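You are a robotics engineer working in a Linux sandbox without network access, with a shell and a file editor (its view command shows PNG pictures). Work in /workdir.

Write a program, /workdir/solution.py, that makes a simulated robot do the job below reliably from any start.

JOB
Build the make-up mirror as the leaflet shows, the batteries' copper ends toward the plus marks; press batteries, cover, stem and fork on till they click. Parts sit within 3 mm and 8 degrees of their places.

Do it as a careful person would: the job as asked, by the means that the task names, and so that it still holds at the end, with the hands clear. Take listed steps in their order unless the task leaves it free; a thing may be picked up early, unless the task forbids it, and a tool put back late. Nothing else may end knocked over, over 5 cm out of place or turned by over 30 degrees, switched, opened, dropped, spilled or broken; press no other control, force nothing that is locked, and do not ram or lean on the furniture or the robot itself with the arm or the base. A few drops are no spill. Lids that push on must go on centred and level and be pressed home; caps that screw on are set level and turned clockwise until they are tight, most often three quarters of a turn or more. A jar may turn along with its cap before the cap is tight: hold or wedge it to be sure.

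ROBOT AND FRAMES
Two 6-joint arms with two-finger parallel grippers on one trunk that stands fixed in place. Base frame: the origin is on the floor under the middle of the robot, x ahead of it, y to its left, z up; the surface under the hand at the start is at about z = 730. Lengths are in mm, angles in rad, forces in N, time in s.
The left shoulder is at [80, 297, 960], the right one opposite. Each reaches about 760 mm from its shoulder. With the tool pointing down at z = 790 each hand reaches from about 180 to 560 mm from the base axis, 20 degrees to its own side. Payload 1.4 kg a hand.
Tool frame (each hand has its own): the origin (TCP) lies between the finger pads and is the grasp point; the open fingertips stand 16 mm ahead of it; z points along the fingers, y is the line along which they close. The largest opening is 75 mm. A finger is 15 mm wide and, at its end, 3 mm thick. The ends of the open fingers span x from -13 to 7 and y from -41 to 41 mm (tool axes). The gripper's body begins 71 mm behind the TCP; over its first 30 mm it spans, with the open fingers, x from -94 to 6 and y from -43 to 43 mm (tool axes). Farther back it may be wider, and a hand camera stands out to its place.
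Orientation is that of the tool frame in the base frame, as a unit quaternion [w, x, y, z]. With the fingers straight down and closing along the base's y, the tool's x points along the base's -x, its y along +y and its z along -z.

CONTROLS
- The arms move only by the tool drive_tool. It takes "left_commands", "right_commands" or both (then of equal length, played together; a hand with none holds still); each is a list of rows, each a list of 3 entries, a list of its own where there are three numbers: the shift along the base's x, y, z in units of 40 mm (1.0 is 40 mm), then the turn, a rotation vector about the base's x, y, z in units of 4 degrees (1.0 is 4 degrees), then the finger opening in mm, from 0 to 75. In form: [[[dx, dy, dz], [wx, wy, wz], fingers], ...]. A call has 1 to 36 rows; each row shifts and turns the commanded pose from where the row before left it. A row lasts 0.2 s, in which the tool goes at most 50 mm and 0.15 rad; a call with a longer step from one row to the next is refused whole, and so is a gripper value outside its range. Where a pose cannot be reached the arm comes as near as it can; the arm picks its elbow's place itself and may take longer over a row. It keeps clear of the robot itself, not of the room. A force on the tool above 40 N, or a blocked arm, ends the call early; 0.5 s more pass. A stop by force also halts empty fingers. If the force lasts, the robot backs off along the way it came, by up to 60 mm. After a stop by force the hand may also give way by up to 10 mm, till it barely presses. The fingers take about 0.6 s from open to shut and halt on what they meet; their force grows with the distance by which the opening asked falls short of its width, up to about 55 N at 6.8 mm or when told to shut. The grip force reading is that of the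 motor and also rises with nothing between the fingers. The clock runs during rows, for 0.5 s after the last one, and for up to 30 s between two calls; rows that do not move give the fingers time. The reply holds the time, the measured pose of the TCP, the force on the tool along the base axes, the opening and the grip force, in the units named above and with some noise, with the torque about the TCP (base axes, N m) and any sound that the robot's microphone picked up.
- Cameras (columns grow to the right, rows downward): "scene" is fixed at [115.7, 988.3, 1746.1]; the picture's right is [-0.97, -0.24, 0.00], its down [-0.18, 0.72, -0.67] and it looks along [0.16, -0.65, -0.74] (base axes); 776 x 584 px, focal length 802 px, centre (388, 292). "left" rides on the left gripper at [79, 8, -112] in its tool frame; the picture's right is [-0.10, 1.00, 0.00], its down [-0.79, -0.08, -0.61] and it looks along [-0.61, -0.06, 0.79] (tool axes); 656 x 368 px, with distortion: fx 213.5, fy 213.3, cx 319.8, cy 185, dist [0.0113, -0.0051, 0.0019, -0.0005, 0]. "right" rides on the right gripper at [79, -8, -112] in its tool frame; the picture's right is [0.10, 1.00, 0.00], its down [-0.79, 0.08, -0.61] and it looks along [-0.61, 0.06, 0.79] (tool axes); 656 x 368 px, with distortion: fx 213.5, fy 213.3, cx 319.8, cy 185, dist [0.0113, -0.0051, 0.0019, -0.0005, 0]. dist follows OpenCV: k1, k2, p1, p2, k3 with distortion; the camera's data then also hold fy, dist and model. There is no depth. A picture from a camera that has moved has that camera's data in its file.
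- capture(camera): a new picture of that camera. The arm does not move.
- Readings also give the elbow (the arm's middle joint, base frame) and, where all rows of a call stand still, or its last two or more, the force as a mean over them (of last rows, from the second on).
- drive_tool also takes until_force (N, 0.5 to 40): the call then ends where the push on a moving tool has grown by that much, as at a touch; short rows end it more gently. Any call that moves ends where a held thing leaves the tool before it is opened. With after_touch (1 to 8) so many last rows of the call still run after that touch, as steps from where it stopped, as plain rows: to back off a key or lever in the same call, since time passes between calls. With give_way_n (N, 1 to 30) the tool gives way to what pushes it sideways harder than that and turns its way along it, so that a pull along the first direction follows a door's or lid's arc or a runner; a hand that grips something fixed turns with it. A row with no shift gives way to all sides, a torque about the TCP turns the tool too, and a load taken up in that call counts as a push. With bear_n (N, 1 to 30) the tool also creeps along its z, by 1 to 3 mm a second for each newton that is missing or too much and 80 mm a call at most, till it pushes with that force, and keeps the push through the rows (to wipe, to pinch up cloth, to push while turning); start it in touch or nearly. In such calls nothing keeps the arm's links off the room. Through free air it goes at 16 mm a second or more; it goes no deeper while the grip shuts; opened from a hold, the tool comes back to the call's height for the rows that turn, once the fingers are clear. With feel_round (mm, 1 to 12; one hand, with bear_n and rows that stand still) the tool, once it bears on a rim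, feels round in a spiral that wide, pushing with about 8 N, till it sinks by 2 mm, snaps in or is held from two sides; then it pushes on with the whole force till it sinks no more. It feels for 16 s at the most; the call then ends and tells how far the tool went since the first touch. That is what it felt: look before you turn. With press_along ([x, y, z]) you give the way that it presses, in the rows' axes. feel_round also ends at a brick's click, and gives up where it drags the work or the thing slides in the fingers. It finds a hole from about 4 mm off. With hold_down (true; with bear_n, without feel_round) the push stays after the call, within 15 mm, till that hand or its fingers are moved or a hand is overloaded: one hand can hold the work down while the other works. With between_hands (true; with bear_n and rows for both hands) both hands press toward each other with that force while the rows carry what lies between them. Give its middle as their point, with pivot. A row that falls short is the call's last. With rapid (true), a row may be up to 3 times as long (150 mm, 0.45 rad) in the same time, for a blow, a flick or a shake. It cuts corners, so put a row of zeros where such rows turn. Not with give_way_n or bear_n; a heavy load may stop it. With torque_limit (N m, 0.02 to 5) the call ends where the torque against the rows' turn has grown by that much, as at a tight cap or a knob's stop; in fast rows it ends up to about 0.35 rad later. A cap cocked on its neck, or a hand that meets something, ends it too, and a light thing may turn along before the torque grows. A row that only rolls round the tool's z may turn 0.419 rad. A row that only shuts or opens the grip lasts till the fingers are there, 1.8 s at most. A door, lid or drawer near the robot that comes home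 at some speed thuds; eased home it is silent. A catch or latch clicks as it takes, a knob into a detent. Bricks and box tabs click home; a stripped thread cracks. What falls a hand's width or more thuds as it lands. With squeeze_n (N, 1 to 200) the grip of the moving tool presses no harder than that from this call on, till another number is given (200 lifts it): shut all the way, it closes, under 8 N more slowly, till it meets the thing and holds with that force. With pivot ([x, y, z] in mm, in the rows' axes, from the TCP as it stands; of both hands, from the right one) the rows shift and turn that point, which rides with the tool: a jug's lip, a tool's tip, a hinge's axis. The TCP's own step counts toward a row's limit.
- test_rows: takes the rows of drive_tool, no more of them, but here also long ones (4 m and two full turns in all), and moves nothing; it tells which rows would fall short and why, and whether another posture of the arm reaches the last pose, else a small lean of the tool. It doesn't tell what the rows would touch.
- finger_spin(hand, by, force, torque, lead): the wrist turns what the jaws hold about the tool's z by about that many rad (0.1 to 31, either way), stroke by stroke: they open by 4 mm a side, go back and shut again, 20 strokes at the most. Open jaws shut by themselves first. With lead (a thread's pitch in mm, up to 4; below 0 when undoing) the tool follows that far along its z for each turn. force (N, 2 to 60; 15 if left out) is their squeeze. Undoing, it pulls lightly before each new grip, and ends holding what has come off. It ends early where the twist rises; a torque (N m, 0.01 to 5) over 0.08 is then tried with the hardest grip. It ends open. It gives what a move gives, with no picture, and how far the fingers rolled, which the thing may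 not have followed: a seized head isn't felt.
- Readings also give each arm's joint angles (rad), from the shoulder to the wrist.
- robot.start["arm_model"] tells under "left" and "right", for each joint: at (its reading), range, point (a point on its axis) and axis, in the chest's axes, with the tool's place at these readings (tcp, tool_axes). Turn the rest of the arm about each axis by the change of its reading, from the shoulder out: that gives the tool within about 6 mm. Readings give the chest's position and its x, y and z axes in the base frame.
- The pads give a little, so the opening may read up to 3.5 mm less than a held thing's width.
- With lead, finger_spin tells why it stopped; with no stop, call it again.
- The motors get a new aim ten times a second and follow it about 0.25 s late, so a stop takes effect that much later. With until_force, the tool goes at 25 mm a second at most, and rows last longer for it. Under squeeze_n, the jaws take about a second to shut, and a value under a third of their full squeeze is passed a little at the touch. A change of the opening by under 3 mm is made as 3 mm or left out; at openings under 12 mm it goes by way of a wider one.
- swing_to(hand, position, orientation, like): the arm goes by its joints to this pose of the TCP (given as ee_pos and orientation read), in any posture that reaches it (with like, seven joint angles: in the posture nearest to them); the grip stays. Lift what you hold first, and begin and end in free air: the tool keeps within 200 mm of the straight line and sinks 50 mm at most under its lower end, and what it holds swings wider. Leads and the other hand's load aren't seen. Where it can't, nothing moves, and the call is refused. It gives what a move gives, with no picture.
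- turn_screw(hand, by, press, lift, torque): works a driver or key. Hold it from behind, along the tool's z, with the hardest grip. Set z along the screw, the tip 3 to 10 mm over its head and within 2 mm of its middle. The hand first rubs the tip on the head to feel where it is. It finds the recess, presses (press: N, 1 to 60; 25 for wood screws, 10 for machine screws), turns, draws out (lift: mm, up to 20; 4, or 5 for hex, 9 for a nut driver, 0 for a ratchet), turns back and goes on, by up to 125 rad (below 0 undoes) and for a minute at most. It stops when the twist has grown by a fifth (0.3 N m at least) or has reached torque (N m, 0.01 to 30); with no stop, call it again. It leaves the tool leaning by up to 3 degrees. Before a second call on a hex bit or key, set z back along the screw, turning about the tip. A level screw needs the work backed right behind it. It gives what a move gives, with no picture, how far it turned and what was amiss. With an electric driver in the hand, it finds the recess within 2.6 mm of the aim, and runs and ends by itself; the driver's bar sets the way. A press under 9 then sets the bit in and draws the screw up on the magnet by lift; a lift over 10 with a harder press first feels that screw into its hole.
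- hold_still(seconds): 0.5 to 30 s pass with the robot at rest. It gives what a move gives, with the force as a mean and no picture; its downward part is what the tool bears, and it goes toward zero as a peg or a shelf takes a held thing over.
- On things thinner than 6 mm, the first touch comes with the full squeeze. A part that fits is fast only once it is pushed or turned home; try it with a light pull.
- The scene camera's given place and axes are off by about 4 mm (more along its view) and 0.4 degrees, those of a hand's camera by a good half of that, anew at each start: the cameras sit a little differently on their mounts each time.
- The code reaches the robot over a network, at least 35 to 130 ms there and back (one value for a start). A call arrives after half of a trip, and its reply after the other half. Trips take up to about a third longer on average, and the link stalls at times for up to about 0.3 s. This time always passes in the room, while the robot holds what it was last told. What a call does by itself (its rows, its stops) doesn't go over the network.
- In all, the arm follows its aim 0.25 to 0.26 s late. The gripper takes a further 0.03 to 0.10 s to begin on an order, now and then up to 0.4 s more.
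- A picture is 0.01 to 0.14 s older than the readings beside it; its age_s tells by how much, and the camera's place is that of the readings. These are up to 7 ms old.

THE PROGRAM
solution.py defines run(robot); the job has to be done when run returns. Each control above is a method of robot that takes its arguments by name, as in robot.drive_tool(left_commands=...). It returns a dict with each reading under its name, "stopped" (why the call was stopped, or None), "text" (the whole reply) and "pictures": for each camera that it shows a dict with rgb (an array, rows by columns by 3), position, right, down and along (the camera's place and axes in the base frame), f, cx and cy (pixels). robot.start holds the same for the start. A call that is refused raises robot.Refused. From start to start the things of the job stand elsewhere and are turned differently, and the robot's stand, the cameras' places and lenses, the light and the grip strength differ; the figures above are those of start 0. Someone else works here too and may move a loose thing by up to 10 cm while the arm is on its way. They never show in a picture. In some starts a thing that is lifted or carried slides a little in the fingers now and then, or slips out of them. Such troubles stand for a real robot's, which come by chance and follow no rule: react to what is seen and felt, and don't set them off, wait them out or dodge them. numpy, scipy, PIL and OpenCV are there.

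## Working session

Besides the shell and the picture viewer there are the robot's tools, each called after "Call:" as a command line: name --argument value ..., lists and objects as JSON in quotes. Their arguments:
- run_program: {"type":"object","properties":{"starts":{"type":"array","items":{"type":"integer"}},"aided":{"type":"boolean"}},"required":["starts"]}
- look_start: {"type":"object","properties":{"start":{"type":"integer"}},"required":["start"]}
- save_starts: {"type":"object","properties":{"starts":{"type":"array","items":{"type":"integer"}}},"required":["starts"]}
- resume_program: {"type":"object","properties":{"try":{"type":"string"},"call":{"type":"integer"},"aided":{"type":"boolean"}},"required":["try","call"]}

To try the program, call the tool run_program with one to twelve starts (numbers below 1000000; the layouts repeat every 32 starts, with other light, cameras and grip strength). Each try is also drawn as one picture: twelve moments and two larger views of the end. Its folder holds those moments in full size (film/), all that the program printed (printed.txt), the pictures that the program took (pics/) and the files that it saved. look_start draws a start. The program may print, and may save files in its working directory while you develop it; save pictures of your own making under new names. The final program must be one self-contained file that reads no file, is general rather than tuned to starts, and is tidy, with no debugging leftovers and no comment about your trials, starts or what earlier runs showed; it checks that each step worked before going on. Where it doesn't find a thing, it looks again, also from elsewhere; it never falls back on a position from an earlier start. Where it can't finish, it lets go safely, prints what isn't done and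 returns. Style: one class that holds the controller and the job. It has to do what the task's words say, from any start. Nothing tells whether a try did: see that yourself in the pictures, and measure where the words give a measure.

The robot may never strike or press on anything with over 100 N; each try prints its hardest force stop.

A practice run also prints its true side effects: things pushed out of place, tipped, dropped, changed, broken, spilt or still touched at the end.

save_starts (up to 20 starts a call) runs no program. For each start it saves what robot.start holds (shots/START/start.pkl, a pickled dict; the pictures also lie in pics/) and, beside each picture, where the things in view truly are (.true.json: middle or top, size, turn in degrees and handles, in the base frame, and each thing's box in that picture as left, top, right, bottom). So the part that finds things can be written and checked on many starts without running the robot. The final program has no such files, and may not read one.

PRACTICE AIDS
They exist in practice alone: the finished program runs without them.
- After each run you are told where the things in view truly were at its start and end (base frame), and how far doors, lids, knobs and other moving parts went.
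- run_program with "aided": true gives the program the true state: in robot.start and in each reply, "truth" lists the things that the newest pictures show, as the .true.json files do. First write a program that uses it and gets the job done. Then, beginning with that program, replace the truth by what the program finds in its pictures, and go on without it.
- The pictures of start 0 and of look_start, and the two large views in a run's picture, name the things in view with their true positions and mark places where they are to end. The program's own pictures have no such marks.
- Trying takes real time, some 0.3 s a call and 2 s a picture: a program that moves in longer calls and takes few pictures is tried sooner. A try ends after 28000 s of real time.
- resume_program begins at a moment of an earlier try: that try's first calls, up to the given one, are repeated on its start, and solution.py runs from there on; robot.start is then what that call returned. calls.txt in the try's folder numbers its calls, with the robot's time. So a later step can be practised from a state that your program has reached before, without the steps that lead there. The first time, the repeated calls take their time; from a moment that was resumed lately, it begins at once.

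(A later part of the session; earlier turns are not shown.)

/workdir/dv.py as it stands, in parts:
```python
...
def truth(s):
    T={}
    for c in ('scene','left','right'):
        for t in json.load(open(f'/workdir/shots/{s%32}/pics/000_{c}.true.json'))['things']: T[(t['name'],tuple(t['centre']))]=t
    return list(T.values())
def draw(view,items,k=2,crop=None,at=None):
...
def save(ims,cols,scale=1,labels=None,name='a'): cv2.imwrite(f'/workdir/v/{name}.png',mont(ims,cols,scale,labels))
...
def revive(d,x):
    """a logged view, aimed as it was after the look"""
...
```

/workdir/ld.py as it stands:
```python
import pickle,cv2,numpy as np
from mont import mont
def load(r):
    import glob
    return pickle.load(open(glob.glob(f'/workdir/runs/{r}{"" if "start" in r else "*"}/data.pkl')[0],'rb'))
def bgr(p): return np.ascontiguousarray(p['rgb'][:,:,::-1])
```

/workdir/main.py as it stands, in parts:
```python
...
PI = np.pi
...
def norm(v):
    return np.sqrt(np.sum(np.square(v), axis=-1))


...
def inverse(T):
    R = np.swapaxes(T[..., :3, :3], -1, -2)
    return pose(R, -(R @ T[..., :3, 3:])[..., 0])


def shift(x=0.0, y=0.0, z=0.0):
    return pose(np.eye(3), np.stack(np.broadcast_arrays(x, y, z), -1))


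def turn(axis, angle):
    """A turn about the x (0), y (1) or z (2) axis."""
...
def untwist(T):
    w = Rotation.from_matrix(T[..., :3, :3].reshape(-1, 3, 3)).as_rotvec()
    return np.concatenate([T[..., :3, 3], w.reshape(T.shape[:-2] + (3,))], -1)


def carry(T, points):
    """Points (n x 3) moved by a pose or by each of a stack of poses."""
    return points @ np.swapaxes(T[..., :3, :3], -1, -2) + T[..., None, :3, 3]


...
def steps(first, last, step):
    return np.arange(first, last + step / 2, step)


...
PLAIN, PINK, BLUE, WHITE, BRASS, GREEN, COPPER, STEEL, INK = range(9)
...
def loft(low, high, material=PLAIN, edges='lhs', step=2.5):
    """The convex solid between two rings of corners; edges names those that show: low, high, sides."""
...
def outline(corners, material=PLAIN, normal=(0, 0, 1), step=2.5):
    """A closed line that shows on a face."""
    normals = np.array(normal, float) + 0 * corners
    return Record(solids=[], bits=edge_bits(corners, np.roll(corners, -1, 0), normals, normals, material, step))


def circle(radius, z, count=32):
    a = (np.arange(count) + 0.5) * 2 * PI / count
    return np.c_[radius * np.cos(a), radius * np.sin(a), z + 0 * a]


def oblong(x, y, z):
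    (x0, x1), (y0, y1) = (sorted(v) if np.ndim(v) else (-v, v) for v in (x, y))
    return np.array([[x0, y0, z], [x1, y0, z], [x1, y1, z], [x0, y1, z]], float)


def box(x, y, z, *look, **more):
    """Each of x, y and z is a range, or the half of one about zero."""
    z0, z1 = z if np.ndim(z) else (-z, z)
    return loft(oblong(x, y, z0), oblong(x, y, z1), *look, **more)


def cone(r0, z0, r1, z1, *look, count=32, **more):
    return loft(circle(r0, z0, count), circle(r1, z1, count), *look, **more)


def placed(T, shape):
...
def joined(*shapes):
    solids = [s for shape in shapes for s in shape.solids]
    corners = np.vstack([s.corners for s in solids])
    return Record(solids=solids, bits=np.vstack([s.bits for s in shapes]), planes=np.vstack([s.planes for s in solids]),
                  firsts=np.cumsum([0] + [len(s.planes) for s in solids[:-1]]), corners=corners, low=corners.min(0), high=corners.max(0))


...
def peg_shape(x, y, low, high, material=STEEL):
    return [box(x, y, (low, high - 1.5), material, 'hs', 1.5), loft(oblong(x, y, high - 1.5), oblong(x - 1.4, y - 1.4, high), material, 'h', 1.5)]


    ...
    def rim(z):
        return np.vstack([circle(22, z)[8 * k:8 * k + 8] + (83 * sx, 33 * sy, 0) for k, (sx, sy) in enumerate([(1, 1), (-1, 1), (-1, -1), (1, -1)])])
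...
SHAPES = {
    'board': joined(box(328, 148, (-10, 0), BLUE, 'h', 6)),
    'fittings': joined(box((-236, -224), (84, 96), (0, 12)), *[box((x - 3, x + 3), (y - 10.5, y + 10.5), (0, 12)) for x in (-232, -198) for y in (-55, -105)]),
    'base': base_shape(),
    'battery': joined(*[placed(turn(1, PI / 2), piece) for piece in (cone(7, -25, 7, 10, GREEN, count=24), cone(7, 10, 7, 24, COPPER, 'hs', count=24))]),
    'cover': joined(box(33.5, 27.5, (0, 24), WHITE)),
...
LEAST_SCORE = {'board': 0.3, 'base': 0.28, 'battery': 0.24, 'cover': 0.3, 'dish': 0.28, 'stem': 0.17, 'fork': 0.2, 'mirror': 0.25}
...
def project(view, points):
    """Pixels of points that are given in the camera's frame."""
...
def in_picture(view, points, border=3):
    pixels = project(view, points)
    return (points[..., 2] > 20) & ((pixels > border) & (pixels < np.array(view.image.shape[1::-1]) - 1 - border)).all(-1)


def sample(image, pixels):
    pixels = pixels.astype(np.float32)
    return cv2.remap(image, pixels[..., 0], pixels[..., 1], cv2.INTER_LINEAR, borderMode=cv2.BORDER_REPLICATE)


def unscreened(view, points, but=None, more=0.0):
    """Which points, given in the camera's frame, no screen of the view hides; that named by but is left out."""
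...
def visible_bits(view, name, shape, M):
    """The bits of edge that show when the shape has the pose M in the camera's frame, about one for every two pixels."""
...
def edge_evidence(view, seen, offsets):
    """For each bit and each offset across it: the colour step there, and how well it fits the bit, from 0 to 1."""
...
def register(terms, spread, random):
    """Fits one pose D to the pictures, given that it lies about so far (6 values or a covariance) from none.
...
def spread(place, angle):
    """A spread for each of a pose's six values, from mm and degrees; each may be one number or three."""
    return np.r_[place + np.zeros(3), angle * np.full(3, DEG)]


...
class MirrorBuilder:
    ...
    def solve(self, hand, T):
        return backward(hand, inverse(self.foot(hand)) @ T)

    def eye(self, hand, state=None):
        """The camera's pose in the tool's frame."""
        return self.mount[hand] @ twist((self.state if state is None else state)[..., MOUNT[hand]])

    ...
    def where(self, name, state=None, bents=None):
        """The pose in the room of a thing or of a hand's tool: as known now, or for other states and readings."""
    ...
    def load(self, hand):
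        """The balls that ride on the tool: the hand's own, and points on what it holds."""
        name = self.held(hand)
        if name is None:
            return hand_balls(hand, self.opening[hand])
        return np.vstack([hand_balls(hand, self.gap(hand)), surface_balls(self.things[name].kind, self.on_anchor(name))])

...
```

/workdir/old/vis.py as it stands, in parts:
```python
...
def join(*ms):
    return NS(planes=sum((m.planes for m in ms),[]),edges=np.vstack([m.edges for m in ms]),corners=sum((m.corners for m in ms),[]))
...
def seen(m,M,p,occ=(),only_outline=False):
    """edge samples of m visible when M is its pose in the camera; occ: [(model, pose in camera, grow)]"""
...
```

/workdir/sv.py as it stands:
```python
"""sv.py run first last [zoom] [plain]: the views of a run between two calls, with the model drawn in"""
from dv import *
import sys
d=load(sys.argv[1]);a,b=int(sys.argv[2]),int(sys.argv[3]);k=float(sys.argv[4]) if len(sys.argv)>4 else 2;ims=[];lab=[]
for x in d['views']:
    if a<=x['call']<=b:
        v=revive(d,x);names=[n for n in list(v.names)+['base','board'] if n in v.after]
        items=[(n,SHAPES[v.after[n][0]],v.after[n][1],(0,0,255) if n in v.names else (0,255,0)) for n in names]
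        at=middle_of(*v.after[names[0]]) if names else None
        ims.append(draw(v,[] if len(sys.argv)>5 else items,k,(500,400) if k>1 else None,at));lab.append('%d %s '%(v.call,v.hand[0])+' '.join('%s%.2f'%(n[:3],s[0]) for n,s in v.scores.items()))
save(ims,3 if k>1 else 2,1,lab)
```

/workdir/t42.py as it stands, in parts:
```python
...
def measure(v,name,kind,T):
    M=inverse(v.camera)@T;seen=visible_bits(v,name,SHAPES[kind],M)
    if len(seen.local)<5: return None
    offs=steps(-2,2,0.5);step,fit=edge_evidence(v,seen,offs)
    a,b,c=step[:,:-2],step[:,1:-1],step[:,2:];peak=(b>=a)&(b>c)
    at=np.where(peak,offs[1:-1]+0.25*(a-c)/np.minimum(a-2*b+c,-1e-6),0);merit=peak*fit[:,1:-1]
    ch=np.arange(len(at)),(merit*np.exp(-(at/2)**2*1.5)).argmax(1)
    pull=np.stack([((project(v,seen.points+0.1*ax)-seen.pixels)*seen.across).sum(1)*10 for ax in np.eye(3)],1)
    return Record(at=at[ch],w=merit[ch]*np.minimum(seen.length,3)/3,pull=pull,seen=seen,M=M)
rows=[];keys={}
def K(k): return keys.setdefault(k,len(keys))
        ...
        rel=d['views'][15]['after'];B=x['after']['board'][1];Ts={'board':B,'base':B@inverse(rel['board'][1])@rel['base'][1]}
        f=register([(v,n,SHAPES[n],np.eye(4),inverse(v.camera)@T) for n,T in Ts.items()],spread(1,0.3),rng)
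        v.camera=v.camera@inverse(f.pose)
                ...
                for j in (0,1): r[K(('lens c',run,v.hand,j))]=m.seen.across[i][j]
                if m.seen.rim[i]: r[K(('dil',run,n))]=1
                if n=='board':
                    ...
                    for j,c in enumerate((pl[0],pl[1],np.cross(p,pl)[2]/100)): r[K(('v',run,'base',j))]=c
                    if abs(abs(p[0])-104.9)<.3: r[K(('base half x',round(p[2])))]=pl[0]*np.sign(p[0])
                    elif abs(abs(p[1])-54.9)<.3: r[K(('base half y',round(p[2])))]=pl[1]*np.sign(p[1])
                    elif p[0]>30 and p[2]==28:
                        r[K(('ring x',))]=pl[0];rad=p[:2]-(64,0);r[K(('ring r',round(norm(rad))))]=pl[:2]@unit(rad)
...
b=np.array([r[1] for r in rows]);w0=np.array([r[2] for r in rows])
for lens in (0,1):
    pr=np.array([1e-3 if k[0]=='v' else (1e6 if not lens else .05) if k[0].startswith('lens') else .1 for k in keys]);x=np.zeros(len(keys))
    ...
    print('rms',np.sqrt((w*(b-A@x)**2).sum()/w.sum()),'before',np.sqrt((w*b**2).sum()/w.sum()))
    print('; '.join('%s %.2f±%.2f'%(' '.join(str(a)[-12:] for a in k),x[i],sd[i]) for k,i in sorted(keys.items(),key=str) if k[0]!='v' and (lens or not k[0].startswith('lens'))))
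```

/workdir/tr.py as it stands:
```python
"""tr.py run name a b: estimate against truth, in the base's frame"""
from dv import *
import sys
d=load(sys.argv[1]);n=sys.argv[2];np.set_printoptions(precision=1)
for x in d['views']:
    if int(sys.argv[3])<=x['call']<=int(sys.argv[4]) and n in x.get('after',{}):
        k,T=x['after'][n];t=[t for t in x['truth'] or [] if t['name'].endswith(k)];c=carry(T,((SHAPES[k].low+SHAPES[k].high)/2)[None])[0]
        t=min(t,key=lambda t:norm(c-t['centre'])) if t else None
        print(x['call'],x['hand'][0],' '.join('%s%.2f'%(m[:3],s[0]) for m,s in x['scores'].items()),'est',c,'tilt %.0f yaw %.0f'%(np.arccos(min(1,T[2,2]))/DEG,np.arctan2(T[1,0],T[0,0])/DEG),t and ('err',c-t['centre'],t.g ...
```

```bash
cd /workdir && ./ed <<'E'
@@ b_shapes
<<<<
    pieces += [placed(shift(64), outline(circle(r, 28))) for r in (24.5, 27.5)]
====
    pieces += [placed(shift(64), outline(circle(r, z), PLAIN, circle(out, 0))) for r, out in ((24.5, -1), (27.5, 1)) for z in (22, 28)]
>>>>
E
python - <<'E'
s=open('/workdir/t42.py').read()
s=s.replace("return Record(at=at[ch],","bright=(sample(v.image,(seen.pixels+2*seen.across)[:,None])-sample(v.image,(seen.pixels-2*seen.across)[:,None]))[:,0].mean(1)\n    return Record(bright=bright,at=at[ch],")
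s=s.replace("if m.seen.rim[i]: r[K(('dil',run,n))]=1","r[K(('bleed',run,v.hand))]=np.tanh(m.bright[i]/.15)\n                if m.seen.rim[i]: r[K(('dil',n))]=1")
s=s.replace("if abs(abs(p[0])-104.9)<.3:","if 0<p[2]<22: pass\n                    elif abs(abs(p[0])-104.9)<.3:").replace("p[0]>30 and p[2]==28","norm(p[:2]-(64,0))<29").replace("for lens in (0,1)","for lens in (0,)")
open('/workdir/t42.py','w').write(s)
E
python t42.py 028_start32 028_start35 028_start36 028_start37; python sv.py 028_start36 152 158 2; python -c "
from dv import *
print([t for t in truth(4) if 'oard' in t['name'] or 'base' in t['name'] or 'mat' in t['name']])"
```

```text
rms 0.2269488194555347 before 0.3699262141902945
base half x 0 0.20±0.02; base half x 22 0.23±0.02; base half y 0 0.08±0.03; base half y 22 0.02±0.01; bleed 028_start32 left -0.26±0.01; bleed 028_start32 right -0.03±0.01; bleed 028_start35 left -0.04±0.01; bleed 028_start35 right -0.07±0.01; bleed 028_start36 left -0.07±0.01; bleed 028_start36 right -0.06±0.01; bleed 028_start37 left -0.10±0.01; bleed 028_start37 right -0.08±0.01; board half 0 False 0.53±0.12; board half 0 True 1.06±0.08; board half 1 False 1.23±0.05; board half 1 True 0.50±0.05; dil base -0.14±0.01; dil board -0.45±0.03; holder x -0.20±0.02; ring r 24 0.49±0.03; ring r 27 0.24±0.03; ring x 0.17±0.03; z 0.0 1.00±0.06; z 22.0 -0.55±0.03; z 28.0 -0.30±0.05; z 33.5 0.01±0.04; z 36.0 -0.04±0.04; z 37.0 0.21±0.07
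[{'name': 'mirror base', 'centre': [485.0, 107.0, 758.0], 'size': [210.0, 110.0, 37.0], 'yaw': -87.0, 'tilt': 0, 'foot_top_z': [740.0, 777.0], 'box': [501, 153, 649, 212]}, {'name': 'blue work board', 'centre': [465.0, 106.0, 766.0], 'size': [660.0, 300.0, 72.0], 'yaw': -87.0, 'tilt': 0, 'foot_top_z': [730.0, 802.0], 'box': [392, 83, 666, 231]}]
```

View /workdir/v/a.png

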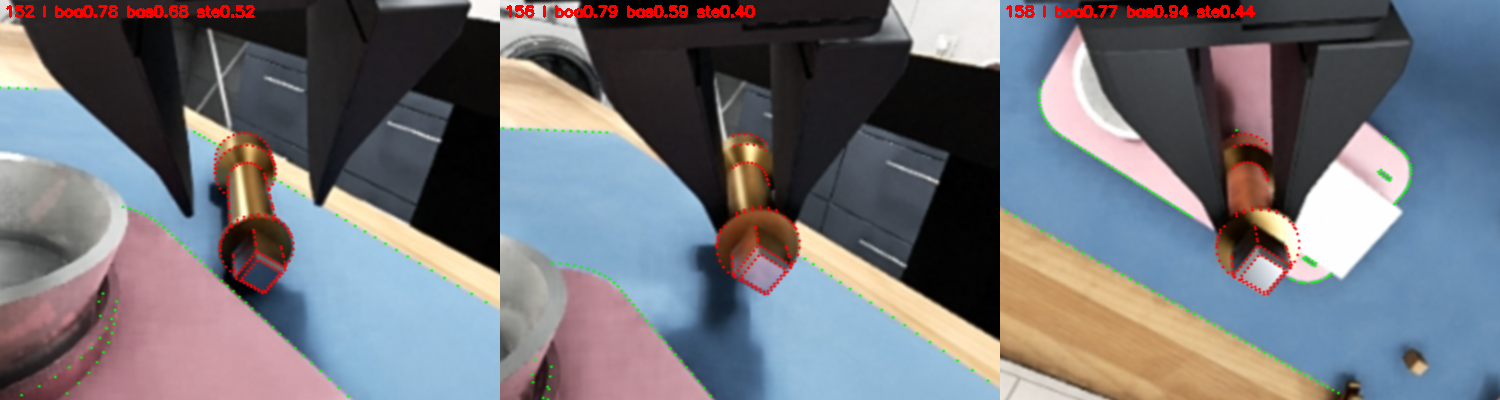

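```bash
cd /workdir && cat > t43.py <<'E'
from dv import *
import sys
ims=[]
for run in ('028_start36','028_start37','028_start35'):
    d=load(run);c=[]
    for x in d['views'][3:]:
        B=x['after']['board'][1]
        for sx in (-1,1):
            for sy in (-1,1):
                p=carry(B,np.array([[sx*325,sy*145,0]]));c.append((norm(p[0]-x['cam'][:3,3]),x['call'],x,p))
    n=0
    for dist,_,x,p in sorted(c,key=lambda a:a[:2]):
        v=revive(d,x);l=carry(inverse(v.camera),p)
        if in_picture(v,l,30)[0] and unscreened(v,l,None,10)[0]:
            ims.append(draw(v,[('board',SHAPES['board'],x['after']['board'][1],(0,255,0))],5,(500,400),p[0]));n+=1
            if n==3: break
save(ims,3)
E
python t43.py
```

```text
Traceback (most recent call last):
  File "/workdir/t43.py", line 7, in <module>
    B=x['after']['board'][1]
      ~^^^^^^^^^
KeyError: 'after'
```

View /workdir/v/a.png

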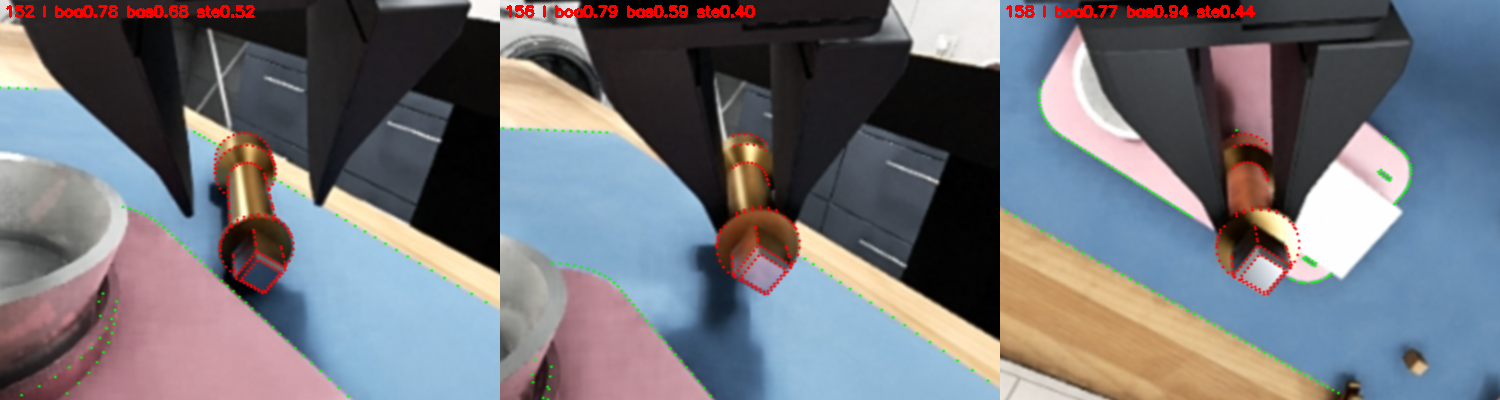

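```bash
cd /workdir && sed -i "s/d\['views'\]\[3:\]/d['views'][3:-1]/" t43.py && python t43.py
```

```text
(no output)
```

View /workdir/v/a.png

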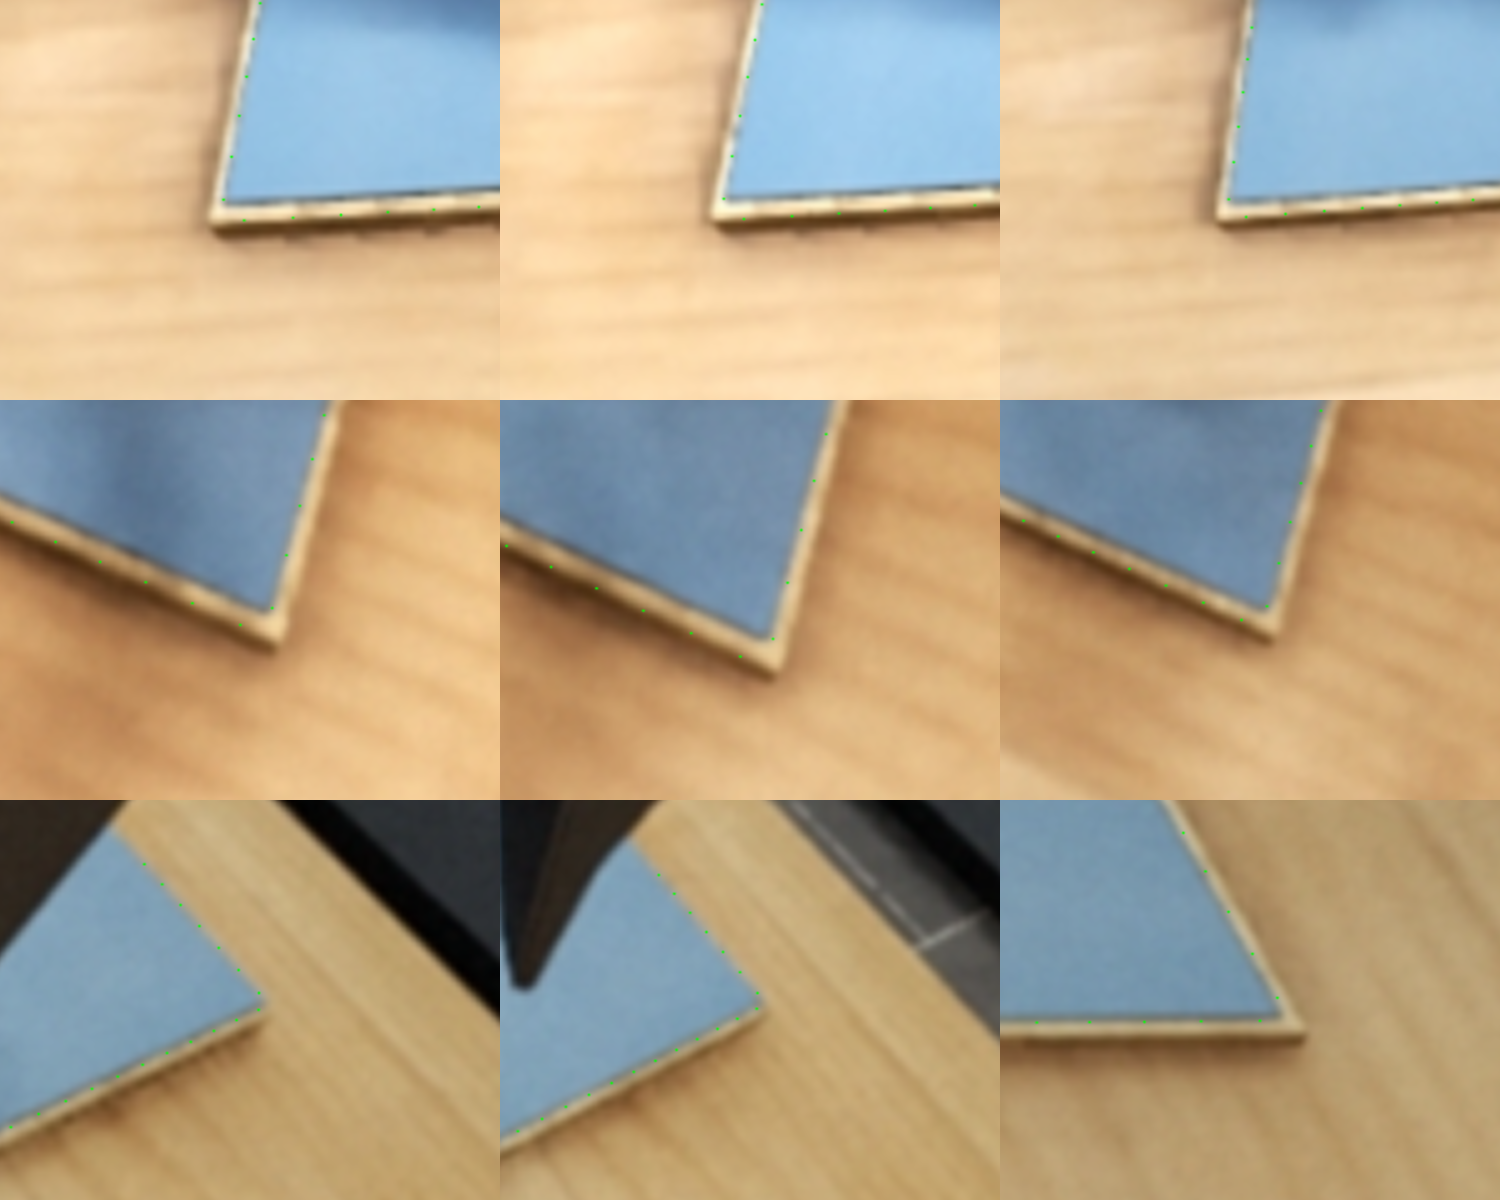

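```bash
cd /workdir && ./ed <<'E'
@@ b_shapes
<<<<
    'board': joined(box(328, 148, (-10, 0), BLUE, 'h', 6)),
====
    'board': joined(loft(oblong(228, 48, -10), oblong(328, 148, 0), BLUE, 'h', 5), box(330, 150, (-10, 0), edges='')),
>>>>
E
sed -i 's/spread(1,0.3),rng)/spread(1.5,0.4),rng)/' t42.py
python t42.py 028_start32 028_start35 028_start36 028_start37
```

```text
rms 0.21695092782158062 before 0.353366120908853
base half x 0 0.18±0.02; base half x 22 0.23±0.02; base half y 0 0.07±0.03; base half y 22 0.05±0.01; bleed 028_start32 left -0.27±0.01; bleed 028_start32 right -0.03±0.01; bleed 028_start35 left -0.04±0.01; bleed 028_start35 right -0.06±0.01; bleed 028_start36 left -0.04±0.01; bleed 028_start36 right -0.05±0.01; bleed 028_start37 left -0.07±0.01; bleed 028_start37 right -0.05±0.01; board half 0 True 1.08±0.07; board half 1 True 0.57±0.04; dil base -0.13±0.01; dil board -0.48±0.03; holder x -0.20±0.02; ring r 24 0.51±0.03; ring r 27 0.24±0.03; ring x 0.16±0.03; z 0.0 0.89±0.06; z 22.0 -0.61±0.03; z 28.0 -0.39±0.05; z 33.5 -0.06±0.04; z 36.0 -0.11±0.04; z 37.0 0.13±0.07
```

```bash
cd /workdir && ./ed <<'E'
@@ b_shapes
<<<<
oblong(328, 148, 0), BLUE
====
oblong(328.5, 148.3, 0), BLUE
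>>>>
<<<<
loft(rim(0), rim(22), PINK)
====
loft(rim(0.8), rim(21.7), PINK)
>>>>
<<<<
((24.5, -1), (27.5, 1))
====
((24.8, -1), (27.7, 1))
>>>>
E
python tr.py 028_start37 mirror 260 340 | cut -c1-200; cat zoom.py
```

```text
264 r boa0.68 bas0.65 mir0.48 est [ 566.6 -250.3  799.1] tilt 1 yaw -87 ('err', array([2.6, 0.7, 0.1]), 0, -87.0) gap 36.0
266 r boa0.72 bas0.66 mir0.46 est [ 566.7 -250.   799.1] tilt 1 yaw -87 ('err', array([2.7, 1. , 0.1]), 0, -87.0) gap 36.0
270 r boa0.71 bas0.72 mir0.49 est [ 566.9 -249.3  834.2] tilt 4 yaw -89 ('err', array([ 2.9,  1.7, -3.8]), 5, -89.0) gap 13.7
272 r boa0.66 bas0.85 mir0.32 est [491.4 -29.  983.5] tilt 1 yaw -88 ('err', array([ 2.4,  2. , -3.5]), 1, -88.0) gap 13.7
274 r boa0.70 bas0.86 mir0.35 est [491.7 -28.5 963.7] tilt 1 yaw -87 ('err', array([ 1.7,  2.5, -3.3]), 1, -88.0) gap 13.7
276 l boa0.73 bas0.50 ste0.30 for0.60 mir0.37 est [493.3 -30.6 968.2] tilt 1 yaw -87 ('err', array([3.3, 0.4, 1.2]), 1, -88.0) gap 0.0
284 r boa0.70 bas0.88 mir0.42 est [491.5 -27.7 969.2] tilt 1 yaw -87 ('err', array([3.5, 0.3, 0.2]), 2, -89.0) gap 13.7
285 l boa0.76 bas0.51 ste0.32 for0.61 mir0.37 est [491.4 -28.  969.7] tilt 1 yaw -88 ('err', array([ 3.4, -0. ,  1.7]), 2, -89.0) gap 0.0
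295 r boa0.72 bas0.88 mir0.41 est [492.  -28.3 968.7] tilt 1 yaw -87 ('err', array([ 3. , -0.3,  0.7]), 3, -89.0) gap 13.7
296 l boa0.76 bas0.51 ste0.31 for0.62 mir0.36 est [492.  -28.6 969.4] tilt 2 yaw -88 ('err', array([ 3. , -0.6,  1.4]), 3, -89.0) gap 0.0
302 r boa0.70 bas0.90 mir0.46 est [491.2 -25.6 968.5] tilt 1 yaw -87 ('err', array([3.2, 0.4, 0.5]), 2, -89.0) gap 13.7
304 l boa0.72 bas0.66 ste0.37 for0.56 mir0.34 est [491.3 -25.2 971.1] tilt 1 yaw -87 ('err', array([3.3, 0.8, 1.1]), 2, -89.0) gap 0.0
310 r boa0.68 bas0.90 mir0.46 est [491.9 -28.2 968.5] tilt 0 yaw -87 ('err', array([ 3.9, -0.2,  1.5]), 1, -88.0) gap 13.7
311 l boa0.72 bas0.67 ste0.39 for0.55 mir0.35 est [491.8 -27.5 968.5] tilt 0 yaw -87 ('err', array([3.8, 0.5, 1.5]), 1, -88.0) gap 0.0
317 r boa0.71 bas0.90 mir0.49 est [491.8 -27.3 972.5] tilt 1 yaw -87 ('err', array([3.8, 0.7, 1.5]), 1, -89.0) gap 13.7
318 l boa0.72 bas0.66 ste0.38 for0.54 mir0.33 est [491.8 -27.2 972.1] tilt 0 yaw -87 ('err', array([3.8, 0.8, 1.1]), 1, -89.0) gap 0.0
329 r boa0.70 bas0.85 for0.36 mir0.29 est [493.1 -28.9 936.8] tilt 2 yaw -86 ('err', array([3.1, 0.1, 2.8]), 0, -88.0) gap 32.6
332 r boa0.67 bas0.88 for0.32 mir0.35 est [493.3 -28.7 936.7] tilt 2 yaw -87 ('err', array([3.3, 0.3, 2.7]), 0, -88.0) gap 1.0
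334 r boa0.67 bas0.74 ste0.22 for0.42 mir0.41 est [494.4 -30.8 933.1] tilt 0 yaw -87 ('err', array([ 4.4, -1.8, -0.9]), 0, -88.0) gap 1.0
"""zoom.py run k plain|model  call:name:x,y,z ..."""
from dv import *
import sys
d=load(sys.argv[1]);k=float(sys.argv[2]);ims=[];lab=[]
for a in sys.argv[4:]:
    c,n,p=a.split(':');x=[x for x in d['views'] if x['call']==int(c)][0];v=revive(d,x)
    at=carry(v.after[n][1],np.array([eval(p)],float))[0]
    items=[(m,SHAPES[v.after[m][0]],v.after[m][1],(0,0,255) if m==n else (0,255,0)) for m in v.after if m in PLACE or m in('rack','fittings')]
    ims.append(draw(v,items if sys.argv[3]=='model' else [],k,(500,440),at));lab.append(a)
save(ims,3,1,lab)
```

```bash
cd /workdir && python zoom.py 028_start37 3 model 284:mirror:67,0,0 284:mirror:-67,0,0 284:mirror:0,0,0 285:mirror:0,0,-20 304:mirror:0,0,-20 334:mirror:0,0,-10
```

```text
(no output)
```

View /workdir/v/a.png

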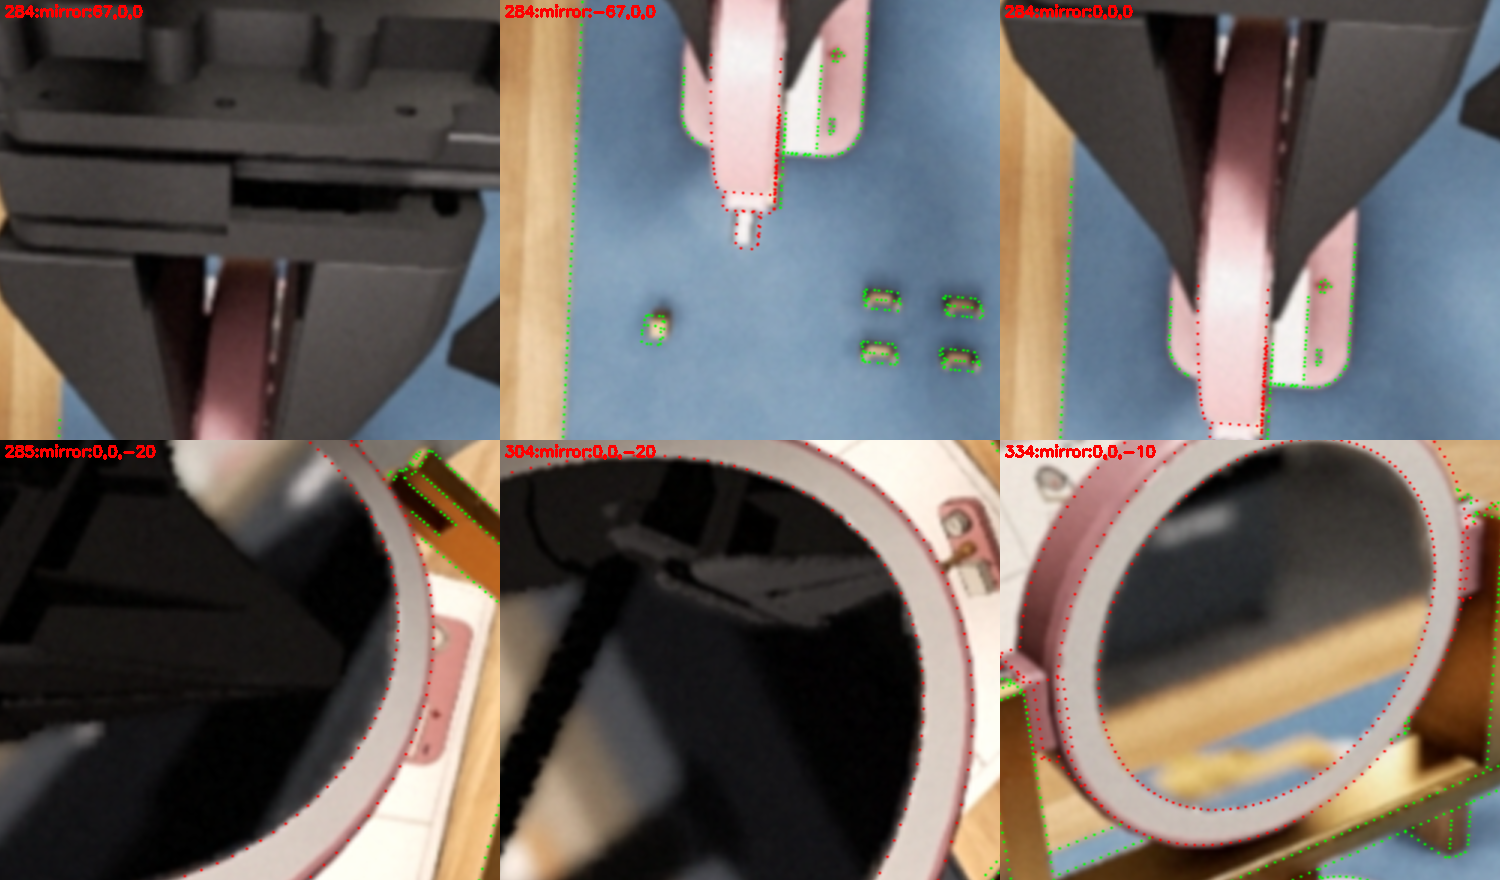

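```bash
cd /workdir && cat near.py; ls runs/*/data.pkl | tr '\n' ' '; python -c "
from dv import *
for t in truth(4): print(t['name'],t['size'],t['foot_top_z'])"
```

```text
"""near.py kind x,y,z plain|model k run...: the closest views of a point of a part"""
from dv import *
import sys
n=sys.argv[1];P=np.array([eval(sys.argv[2])],float);P=np.vstack([P,P*(-1,1,1)]);c=[]
for r in sys.argv[5:]:
    d=load(r)
    for x in d['views']:
        if n in x.get('after',{}) and x['scores'].get(n,(0,))[0]>.2:
            v=None
            for p in carry(x['after'][n][1],P):
                l=carry(inverse(x['cam']),p[None])
                if 20<l[0,2]<190:
                    v=v or revive(d,x)
                    if in_picture(v,l,15)[0] and unscreened(v,l,n)[0]: c.append((l[0,2],r,v,p,unit(carry(inverse(x['after'][n][1]),x['cam'][None,:3,3])[0]-carry(inverse(x['after'][n][1]),p[None])[0])))
c.sort(key=lambda a:a[0]);ims=[];lab=[];dirs=[]
for z,r,v,p,u in c:
    if all(u@w<.97 for w in dirs) and len(ims)<9:
        dirs.append(u);ims.append(draw(v,[(n,SHAPES[v.after[n][0]],v.after[n][1],(0,0,255))]*(sys.argv[3]=='model'),float(sys.argv[4])*z/100,(500,400),p));lab.append('%s %d %s'%(r[:3],v.call,u.round(1)))
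save(ims,3,1,lab)
runs/005_start23/data.pkl runs/006_start23/data.pkl runs/006_start26/data.pkl runs/007_start23/data.pkl runs/008_start31/data.pkl runs/009_start23/data.pkl runs/010_start23/data.pkl runs/012_start26/data.pkl runs/012_start7/data.pkl runs/013_start0/data.pkl runs/013_start20/data.pkl runs/014_start32/data.pkl runs/014_start33/data.pkl runs/014_start34/data.pkl runs/014_start35/data.pkl runs/014_start36/data.pkl runs/014_start37/data.pkl runs/014_start38/data.pkl runs/014_start39/data.pkl runs/014_start40/data.pkl runs/014_start41/data.pkl runs/014_start42/data.pkl runs/015_start43/data.pkl runs/015_start44/data.pkl runs/015_start45/data.pkl runs/015_start46/data.pkl runs/015_start47/data.pkl runs/015_start48/data.pkl runs/015_start49/data.pkl runs/015_start50/data.pkl runs/015_start51/data.pkl runs/015_start52/data.pkl runs/015_start53/data.pkl runs/016_start54/data.pkl runs/016_start55/data.pkl runs/016_start56/data.pkl runs/016_start57/data.pkl runs/016_start58/data.pkl runs/016_start59/data.pkl runs/016_start60/data.pkl runs/016_start61/data.pkl runs/016_start62/data.pkl runs/016_start63/data.pkl runs/018_start34/data.pkl runs/019_start34/data.pkl runs/020_start34/data.pkl runs/021_start34/data.pkl runs/022_start34/data.pkl runs/022_start39/data.pkl runs/022_start44/data.pkl runs/024_start34/data.pkl runs/026_start32/data.pkl runs/026_start33/data.pkl runs/027_start33/data.pkl runs/027_start35/data.pkl runs/028_start32/data.pkl runs/028_start35/data.pkl runs/028_start36/data.pkl runs/028_start37/data.pkl earring dish [57.0, 57.0, 24.0] [740.0, 764.0]
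round mirror [142.0, 14.0, 112.0] [743.0, 855.0]
battery [50.0, 14.0, 14.0] [739.0, 755.0]
battery [50.0, 14.0, 14.0] [739.0, 755.0]
battery cover [67.0, 55.0, 24.0] [740.0, 764.0]
mirror stem [30.0, 30.0, 99.0] [735.0, 773.0]
mirror fork [144.0, 26.0, 100.0] [723.0, 778.0]
mirror base [210.0, 110.0, 37.0] [740.0, 777.0]
blue work board [660.0, 300.0, 72.0] [730.0, 802.0]
```

```bash
cd /workdir && python near.py mirror 62,0,0 plain 7 024_start34 026_start33 028_start37 028_start36
```

```text
(no output)
```

View /workdir/v/a.png

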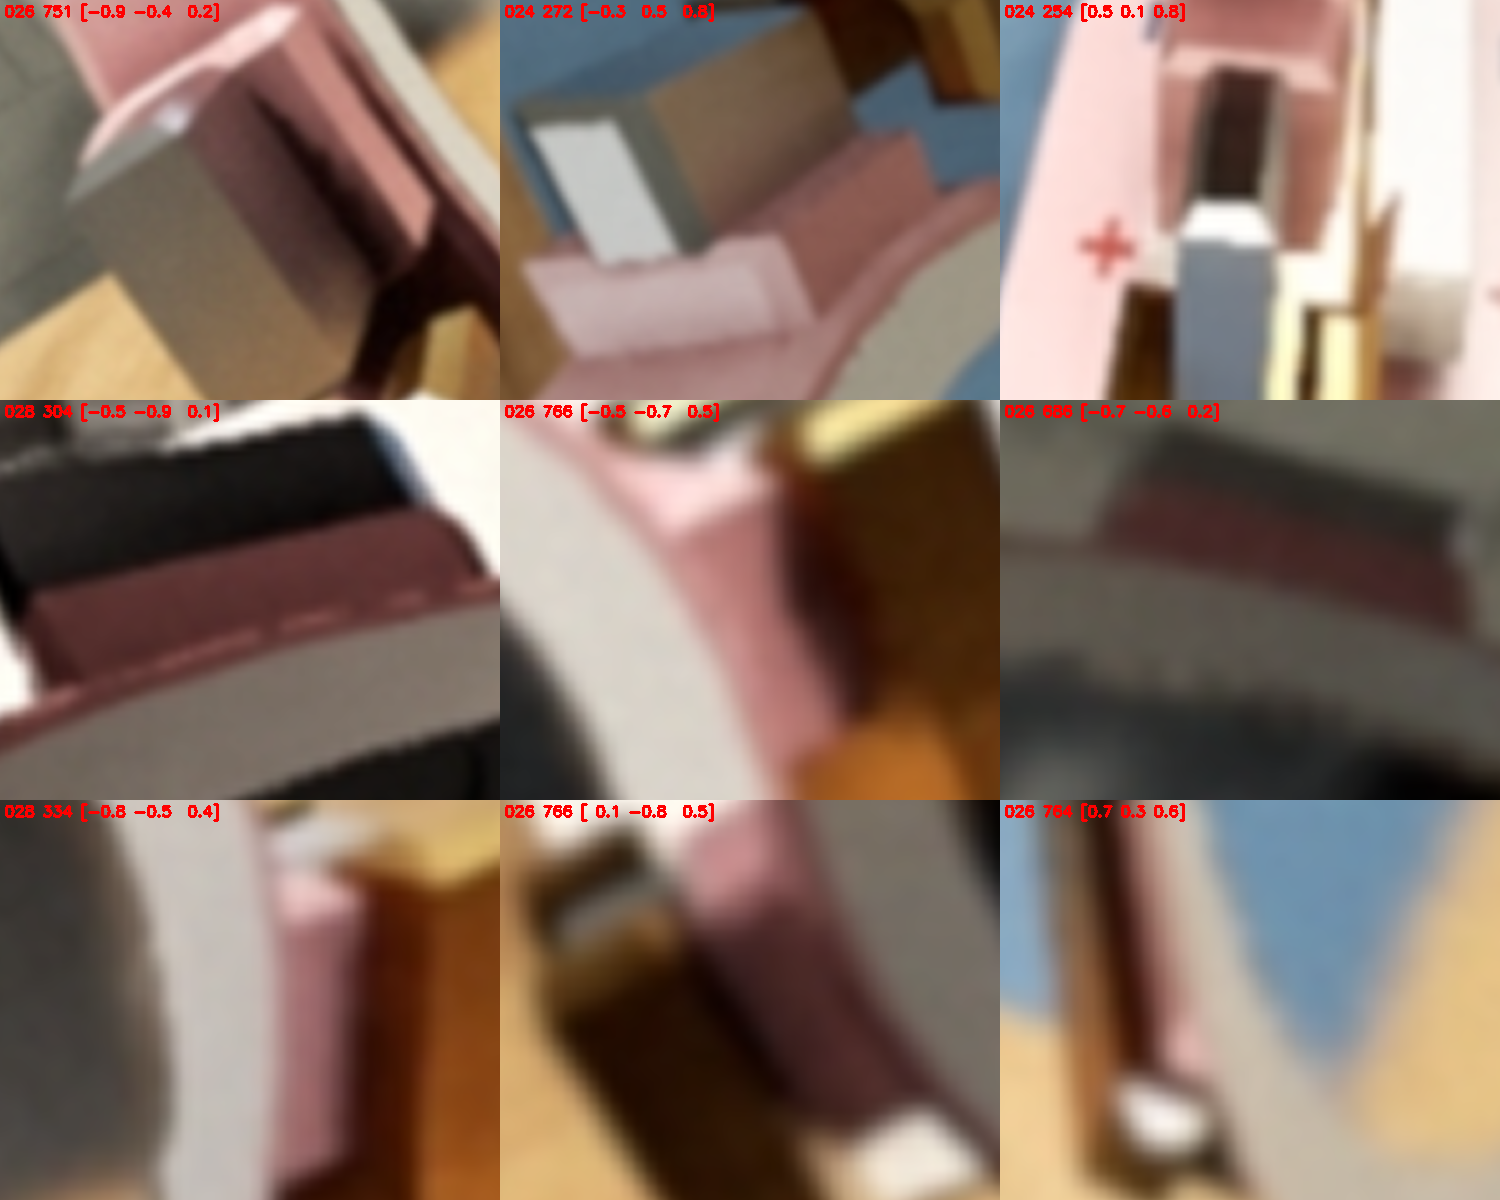

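```bash
cd /workdir && cat > t44.py <<'E'
"""parametric fit of a part's dims over logged views"""
from dv import *
import sys
from scipy.spatial import cKDTree
def bev(x,y,z,m,c=1.4):
    mid=oblong(x,y,0);ins=oblong((x[0],x[1]-c*np.sign(x[1])),y-c,0);up=np.array([0,0,1.])
    return [loft(mid-up*(z-1.5),mid+up*(z-1.5),m,'lhs',1.5),loft(mid+up*(z-1.5),ins+up*z,m,'h',1.5),loft(ins-up*z,mid-up*(z-1.5),m,'l',1.5)]
def mirror(t=7,r1=55,r0=46,h=7.2,bx=61.5,by=6,bz=10,tx=71,ty=3,tz=10):
    disc=[cone(56,-t,56,t,PINK,count=64)]+[outline(circle(r,h*s,64),PLAIN,(0,0,s)) for s in(-1,1) for r in(r0,r1)]
    return joined(*[placed(turn(0,PI/2),p) for p in disc],*[b for s in(-1,1) for b in bev((54*s,bx*s),by,bz,PINK)+bev((bx*s,tx*s),ty,tz,STEEL)])
def fork(r=13,z0=19,z1=27,w=9,pw=9,xi=62,sy=3.5,sz=78,top=100,so=6.5):
    p=[cone(r,0,r,z0,BRASS),box(72,w,(z0,z1),BRASS),outline(oblong(so,so,0),PLAIN,(0,0,-1),1.5)]
    for s in(-1,1):
        p.append(box((xi*s,72*s),pw,(z1,sz),BRASS,'s'))
        p+=[placed(shift((xi+72)/2*s,y*(pw+sy)/2),q) for y in(-1,1) for q in peg_shape((72-xi)/2,(pw-sy)/2,sz,top,BRASS)]
    return joined(*p)
def stem(r0=15,a=18.3,b=26,r=9,c=78,d=82,r2=13,e=84,pg=6,so=6.5):
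    return joined(cone(r0,0,r0,a,BRASS),cone(r0,a,r,b,BRASS,'hs'),cone(r,b,r,c,BRASS,'s'),cone(r,c,r2,d,BRASS,'ls'),cone(r2,d,r2,e,BRASS),*peg_shape(pg,pg,e,99),outline(oblong(so,so,0),PLAIN,(0,0,-1),1.5))
def dish(r0=23.5,h=24,ri=25.5): return joined(cone(r0,0,28.5,h,WHITE),outline(circle(ri,h)))
def cover(y=27.5,h=24): return joined(box(33.5,y,(0,h),WHITE))
def battery(r=7,m=10): return joined(*[placed(turn(1,PI/2),p) for p in(cone(r,-25,r,m,GREEN,count=24),cone(r,m,r,24,COPPER,'hs',count=24))])
kind=sys.argv[1];F=globals()[kind];P=np.array(F.__defaults__,float);names=F.__code__.co_varnames[:len(P)];P0=P.copy()
V=[];rng=np.random.default_rng(0)
for run in sys.argv[2:]:
    d=load(run)
    for x in d['views']:
        for n,sc in x['scores'].items():
            if n.endswith(kind) and 'after' in x and sc[0]>1.3*LEAST_SCORE[kind] and sc[1]>60:
                M=inverse(x['cam'])@x['after'][n][1]
                if all(r!=run or norm(untwist(inverse(N)@M)/spread(8,4))>1 for r,_,_,N in V): V.append([run,revive(d,x),n,M])
print(len(V),'views')
for it in range(4):
    S=F(*P);dS=np.stack([(F(*(P+1e-4*e)).bits[:,:3]-S.bits[:,:3])/1e-4 for e in np.eye(len(P))],-1);tree=cKDTree(S.bits[:,:3])
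    N=np.eye(len(P))*.1;g=.1*(P0-P);scores=[]
    for e in V:
        _,v,n,M=e;f=register([(v,n,S,M,np.eye(4))],spread(1,1),rng);M=e[3]=M@f.pose;scores.append(f.score)
        seen=visible_bits(v,n,S,M);offs=steps(-2.5,2.5,0.5);step,fit=edge_evidence(v,seen,offs)
        a,b,c=step[:,:-2],step[:,1:-1],step[:,2:];peak=(b>=a)&(b>c)
        at=np.where(peak,offs[1:-1]+0.25*(a-c)/np.minimum(a-2*b+c,-1e-6),0);merit=peak*fit[:,1:-1]
        ch=np.arange(len(at)),(merit*np.exp(-(at/2.5)**2*1.5)).argmax(1);at=at[ch];w=merit[ch]*np.minimum(seen.length,3)/3/(1+(at/.8)**2)
        pull=np.stack([((project(v,seen.points+0.1*ax)-seen.pixels)*seen.across).sum(1)*10 for ax in M[:3,:3].T],1)
        A=np.einsum('ij,ijk->ik',pull,dS[tree.query(seen.local)[1]]);B=np.c_[pull,np.cross(seen.local,pull)/50,seen.rim]
        Q=np.linalg.solve((B.T*w)@B+np.diag([.02]*6+[20]),(B.T*w)@np.c_[A,at]);R=np.c_[A,at]-B@Q
        N+=(A.T*w)@R[:,:-1];g+=(A.T*w)@R[:,-1]
    P=P+np.linalg.solve(N,g)
    if it in(0,3): print('score %.3f'%np.mean(scores),' '.join('%s %.2f±%.2f'%a for a in zip(names,P,.4*np.sqrt(np.diag(np.linalg.inv(N))))))
E
R="024_start34 026_start32 026_start33 027_start35 028_start35 028_start36 028_start37"
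(for k in mirror dish cover; do echo $k; python t44.py $k $R; done) > o1.txt 2>&1 & (for k in fork stem battery; do echo $k; python t44.py $k $R; done) > o2.txt 2>&1; wait; cat o1.txt o2.txt
```

```text
mirror
21 views
score 0.466 t 7.12±0.02 r1 55.01±0.03 r0 45.96±0.03 h 7.37±0.02 bx 61.60±0.05 by 6.08±0.03 bz 10.27±0.05 tx 71.22±0.07 ty 3.05±0.02 tz 10.09±0.04
score 0.474 t 7.23±0.02 r1 55.18±0.03 r0 45.94±0.03 h 7.52±0.02 bx 62.10±0.05 by 6.19±0.03 bz 10.43±0.04 tx 72.03±0.06 ty 3.11±0.02 tz 10.26±0.03
dish
20 views
score 0.551 r0 23.13±0.07 h 24.16±0.13 ri 24.95±0.03
score 0.595 r0 22.86±0.08 h 24.42±0.14 ri 24.87±0.02
cover
28 views
score 0.678 y 27.60±0.02 h 23.77±0.09
score 0.681 y 27.60±0.02 h 23.64±0.09
fork
47 views
score 0.462 r 12.92±0.02 z0 18.75±0.03 z1 26.64±0.03 w 8.71±0.02 pw 8.96±0.01 xi 62.09±0.02 sy 3.55±0.02 sz 78.00±1.26 top 100.18±0.05 so 6.35±0.08
score 0.483 r 12.89±0.02 z0 18.54±0.02 z1 26.31±0.03 w 8.50±0.01 pw 8.96±0.01 xi 62.13±0.02 sy 3.58±0.01 sz 78.00±1.26 top 100.26±0.05 so 6.30±0.07
stem
66 views
score 0.380 r0 14.82±0.02 a 17.88±0.05 b 25.90±0.05 r 8.89±0.02 c 77.98±0.05 d 82.11±0.04 r2 12.87±0.03 e 83.99±0.04 pg 5.97±0.02 so 6.16±0.10
score 0.385 r0 14.74±0.02 a 17.75±0.05 b 25.87±0.05 r 8.83±0.02 c 78.03±0.05 d 82.22±0.04 r2 12.80±0.03 e 84.04±0.04 pg 5.96±0.02 so 6.11±0.10
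battery
11 views
score 0.530 r 7.00±0.04 m 10.17±0.09
score 0.535 r 7.00±0.04 m 10.20±0.09
```

```bash
cd /workdir && sed -i 's/def fork(r=13,z0=19,z1=27,w=9,/def fork(r=13,z0=18,z1=26,w=8,/; s/def dish(r0=23.5,h=24,ri=25.5)/def dish(r0=22.5,h=24,ri=24.5)/' t44.py; R="024_start34 026_start32 026_start33 027_start35 028_start35 028_start36 028_start37"; python t44.py fork $R & python t44.py dish $R; wait; python near.py dish 0,0,12 model 2.6 $R
```

```text
20 views
score 0.558 r0 22.50±0.08 h 24.45±0.14 ri 24.77±0.03
score 0.595 r0 22.81±0.08 h 24.50±0.14 ri 24.88±0.02
47 views
score 0.469 r 12.96±0.02 z0 18.25±0.03 z1 26.13±0.03 w 8.18±0.01 pw 8.96±0.01 xi 62.11±0.02 sy 3.56±0.01 sz 78.00±1.26 top 100.07±0.05 so 6.38±0.10
score 0.486 r 12.92±0.02 z0 18.49±0.02 z1 26.17±0.03 w 8.41±0.01 pw 8.95±0.01 xi 62.13±0.02 sy 3.59±0.01 sz 78.00±1.26 top 100.19±0.05 so 6.26±0.07
```

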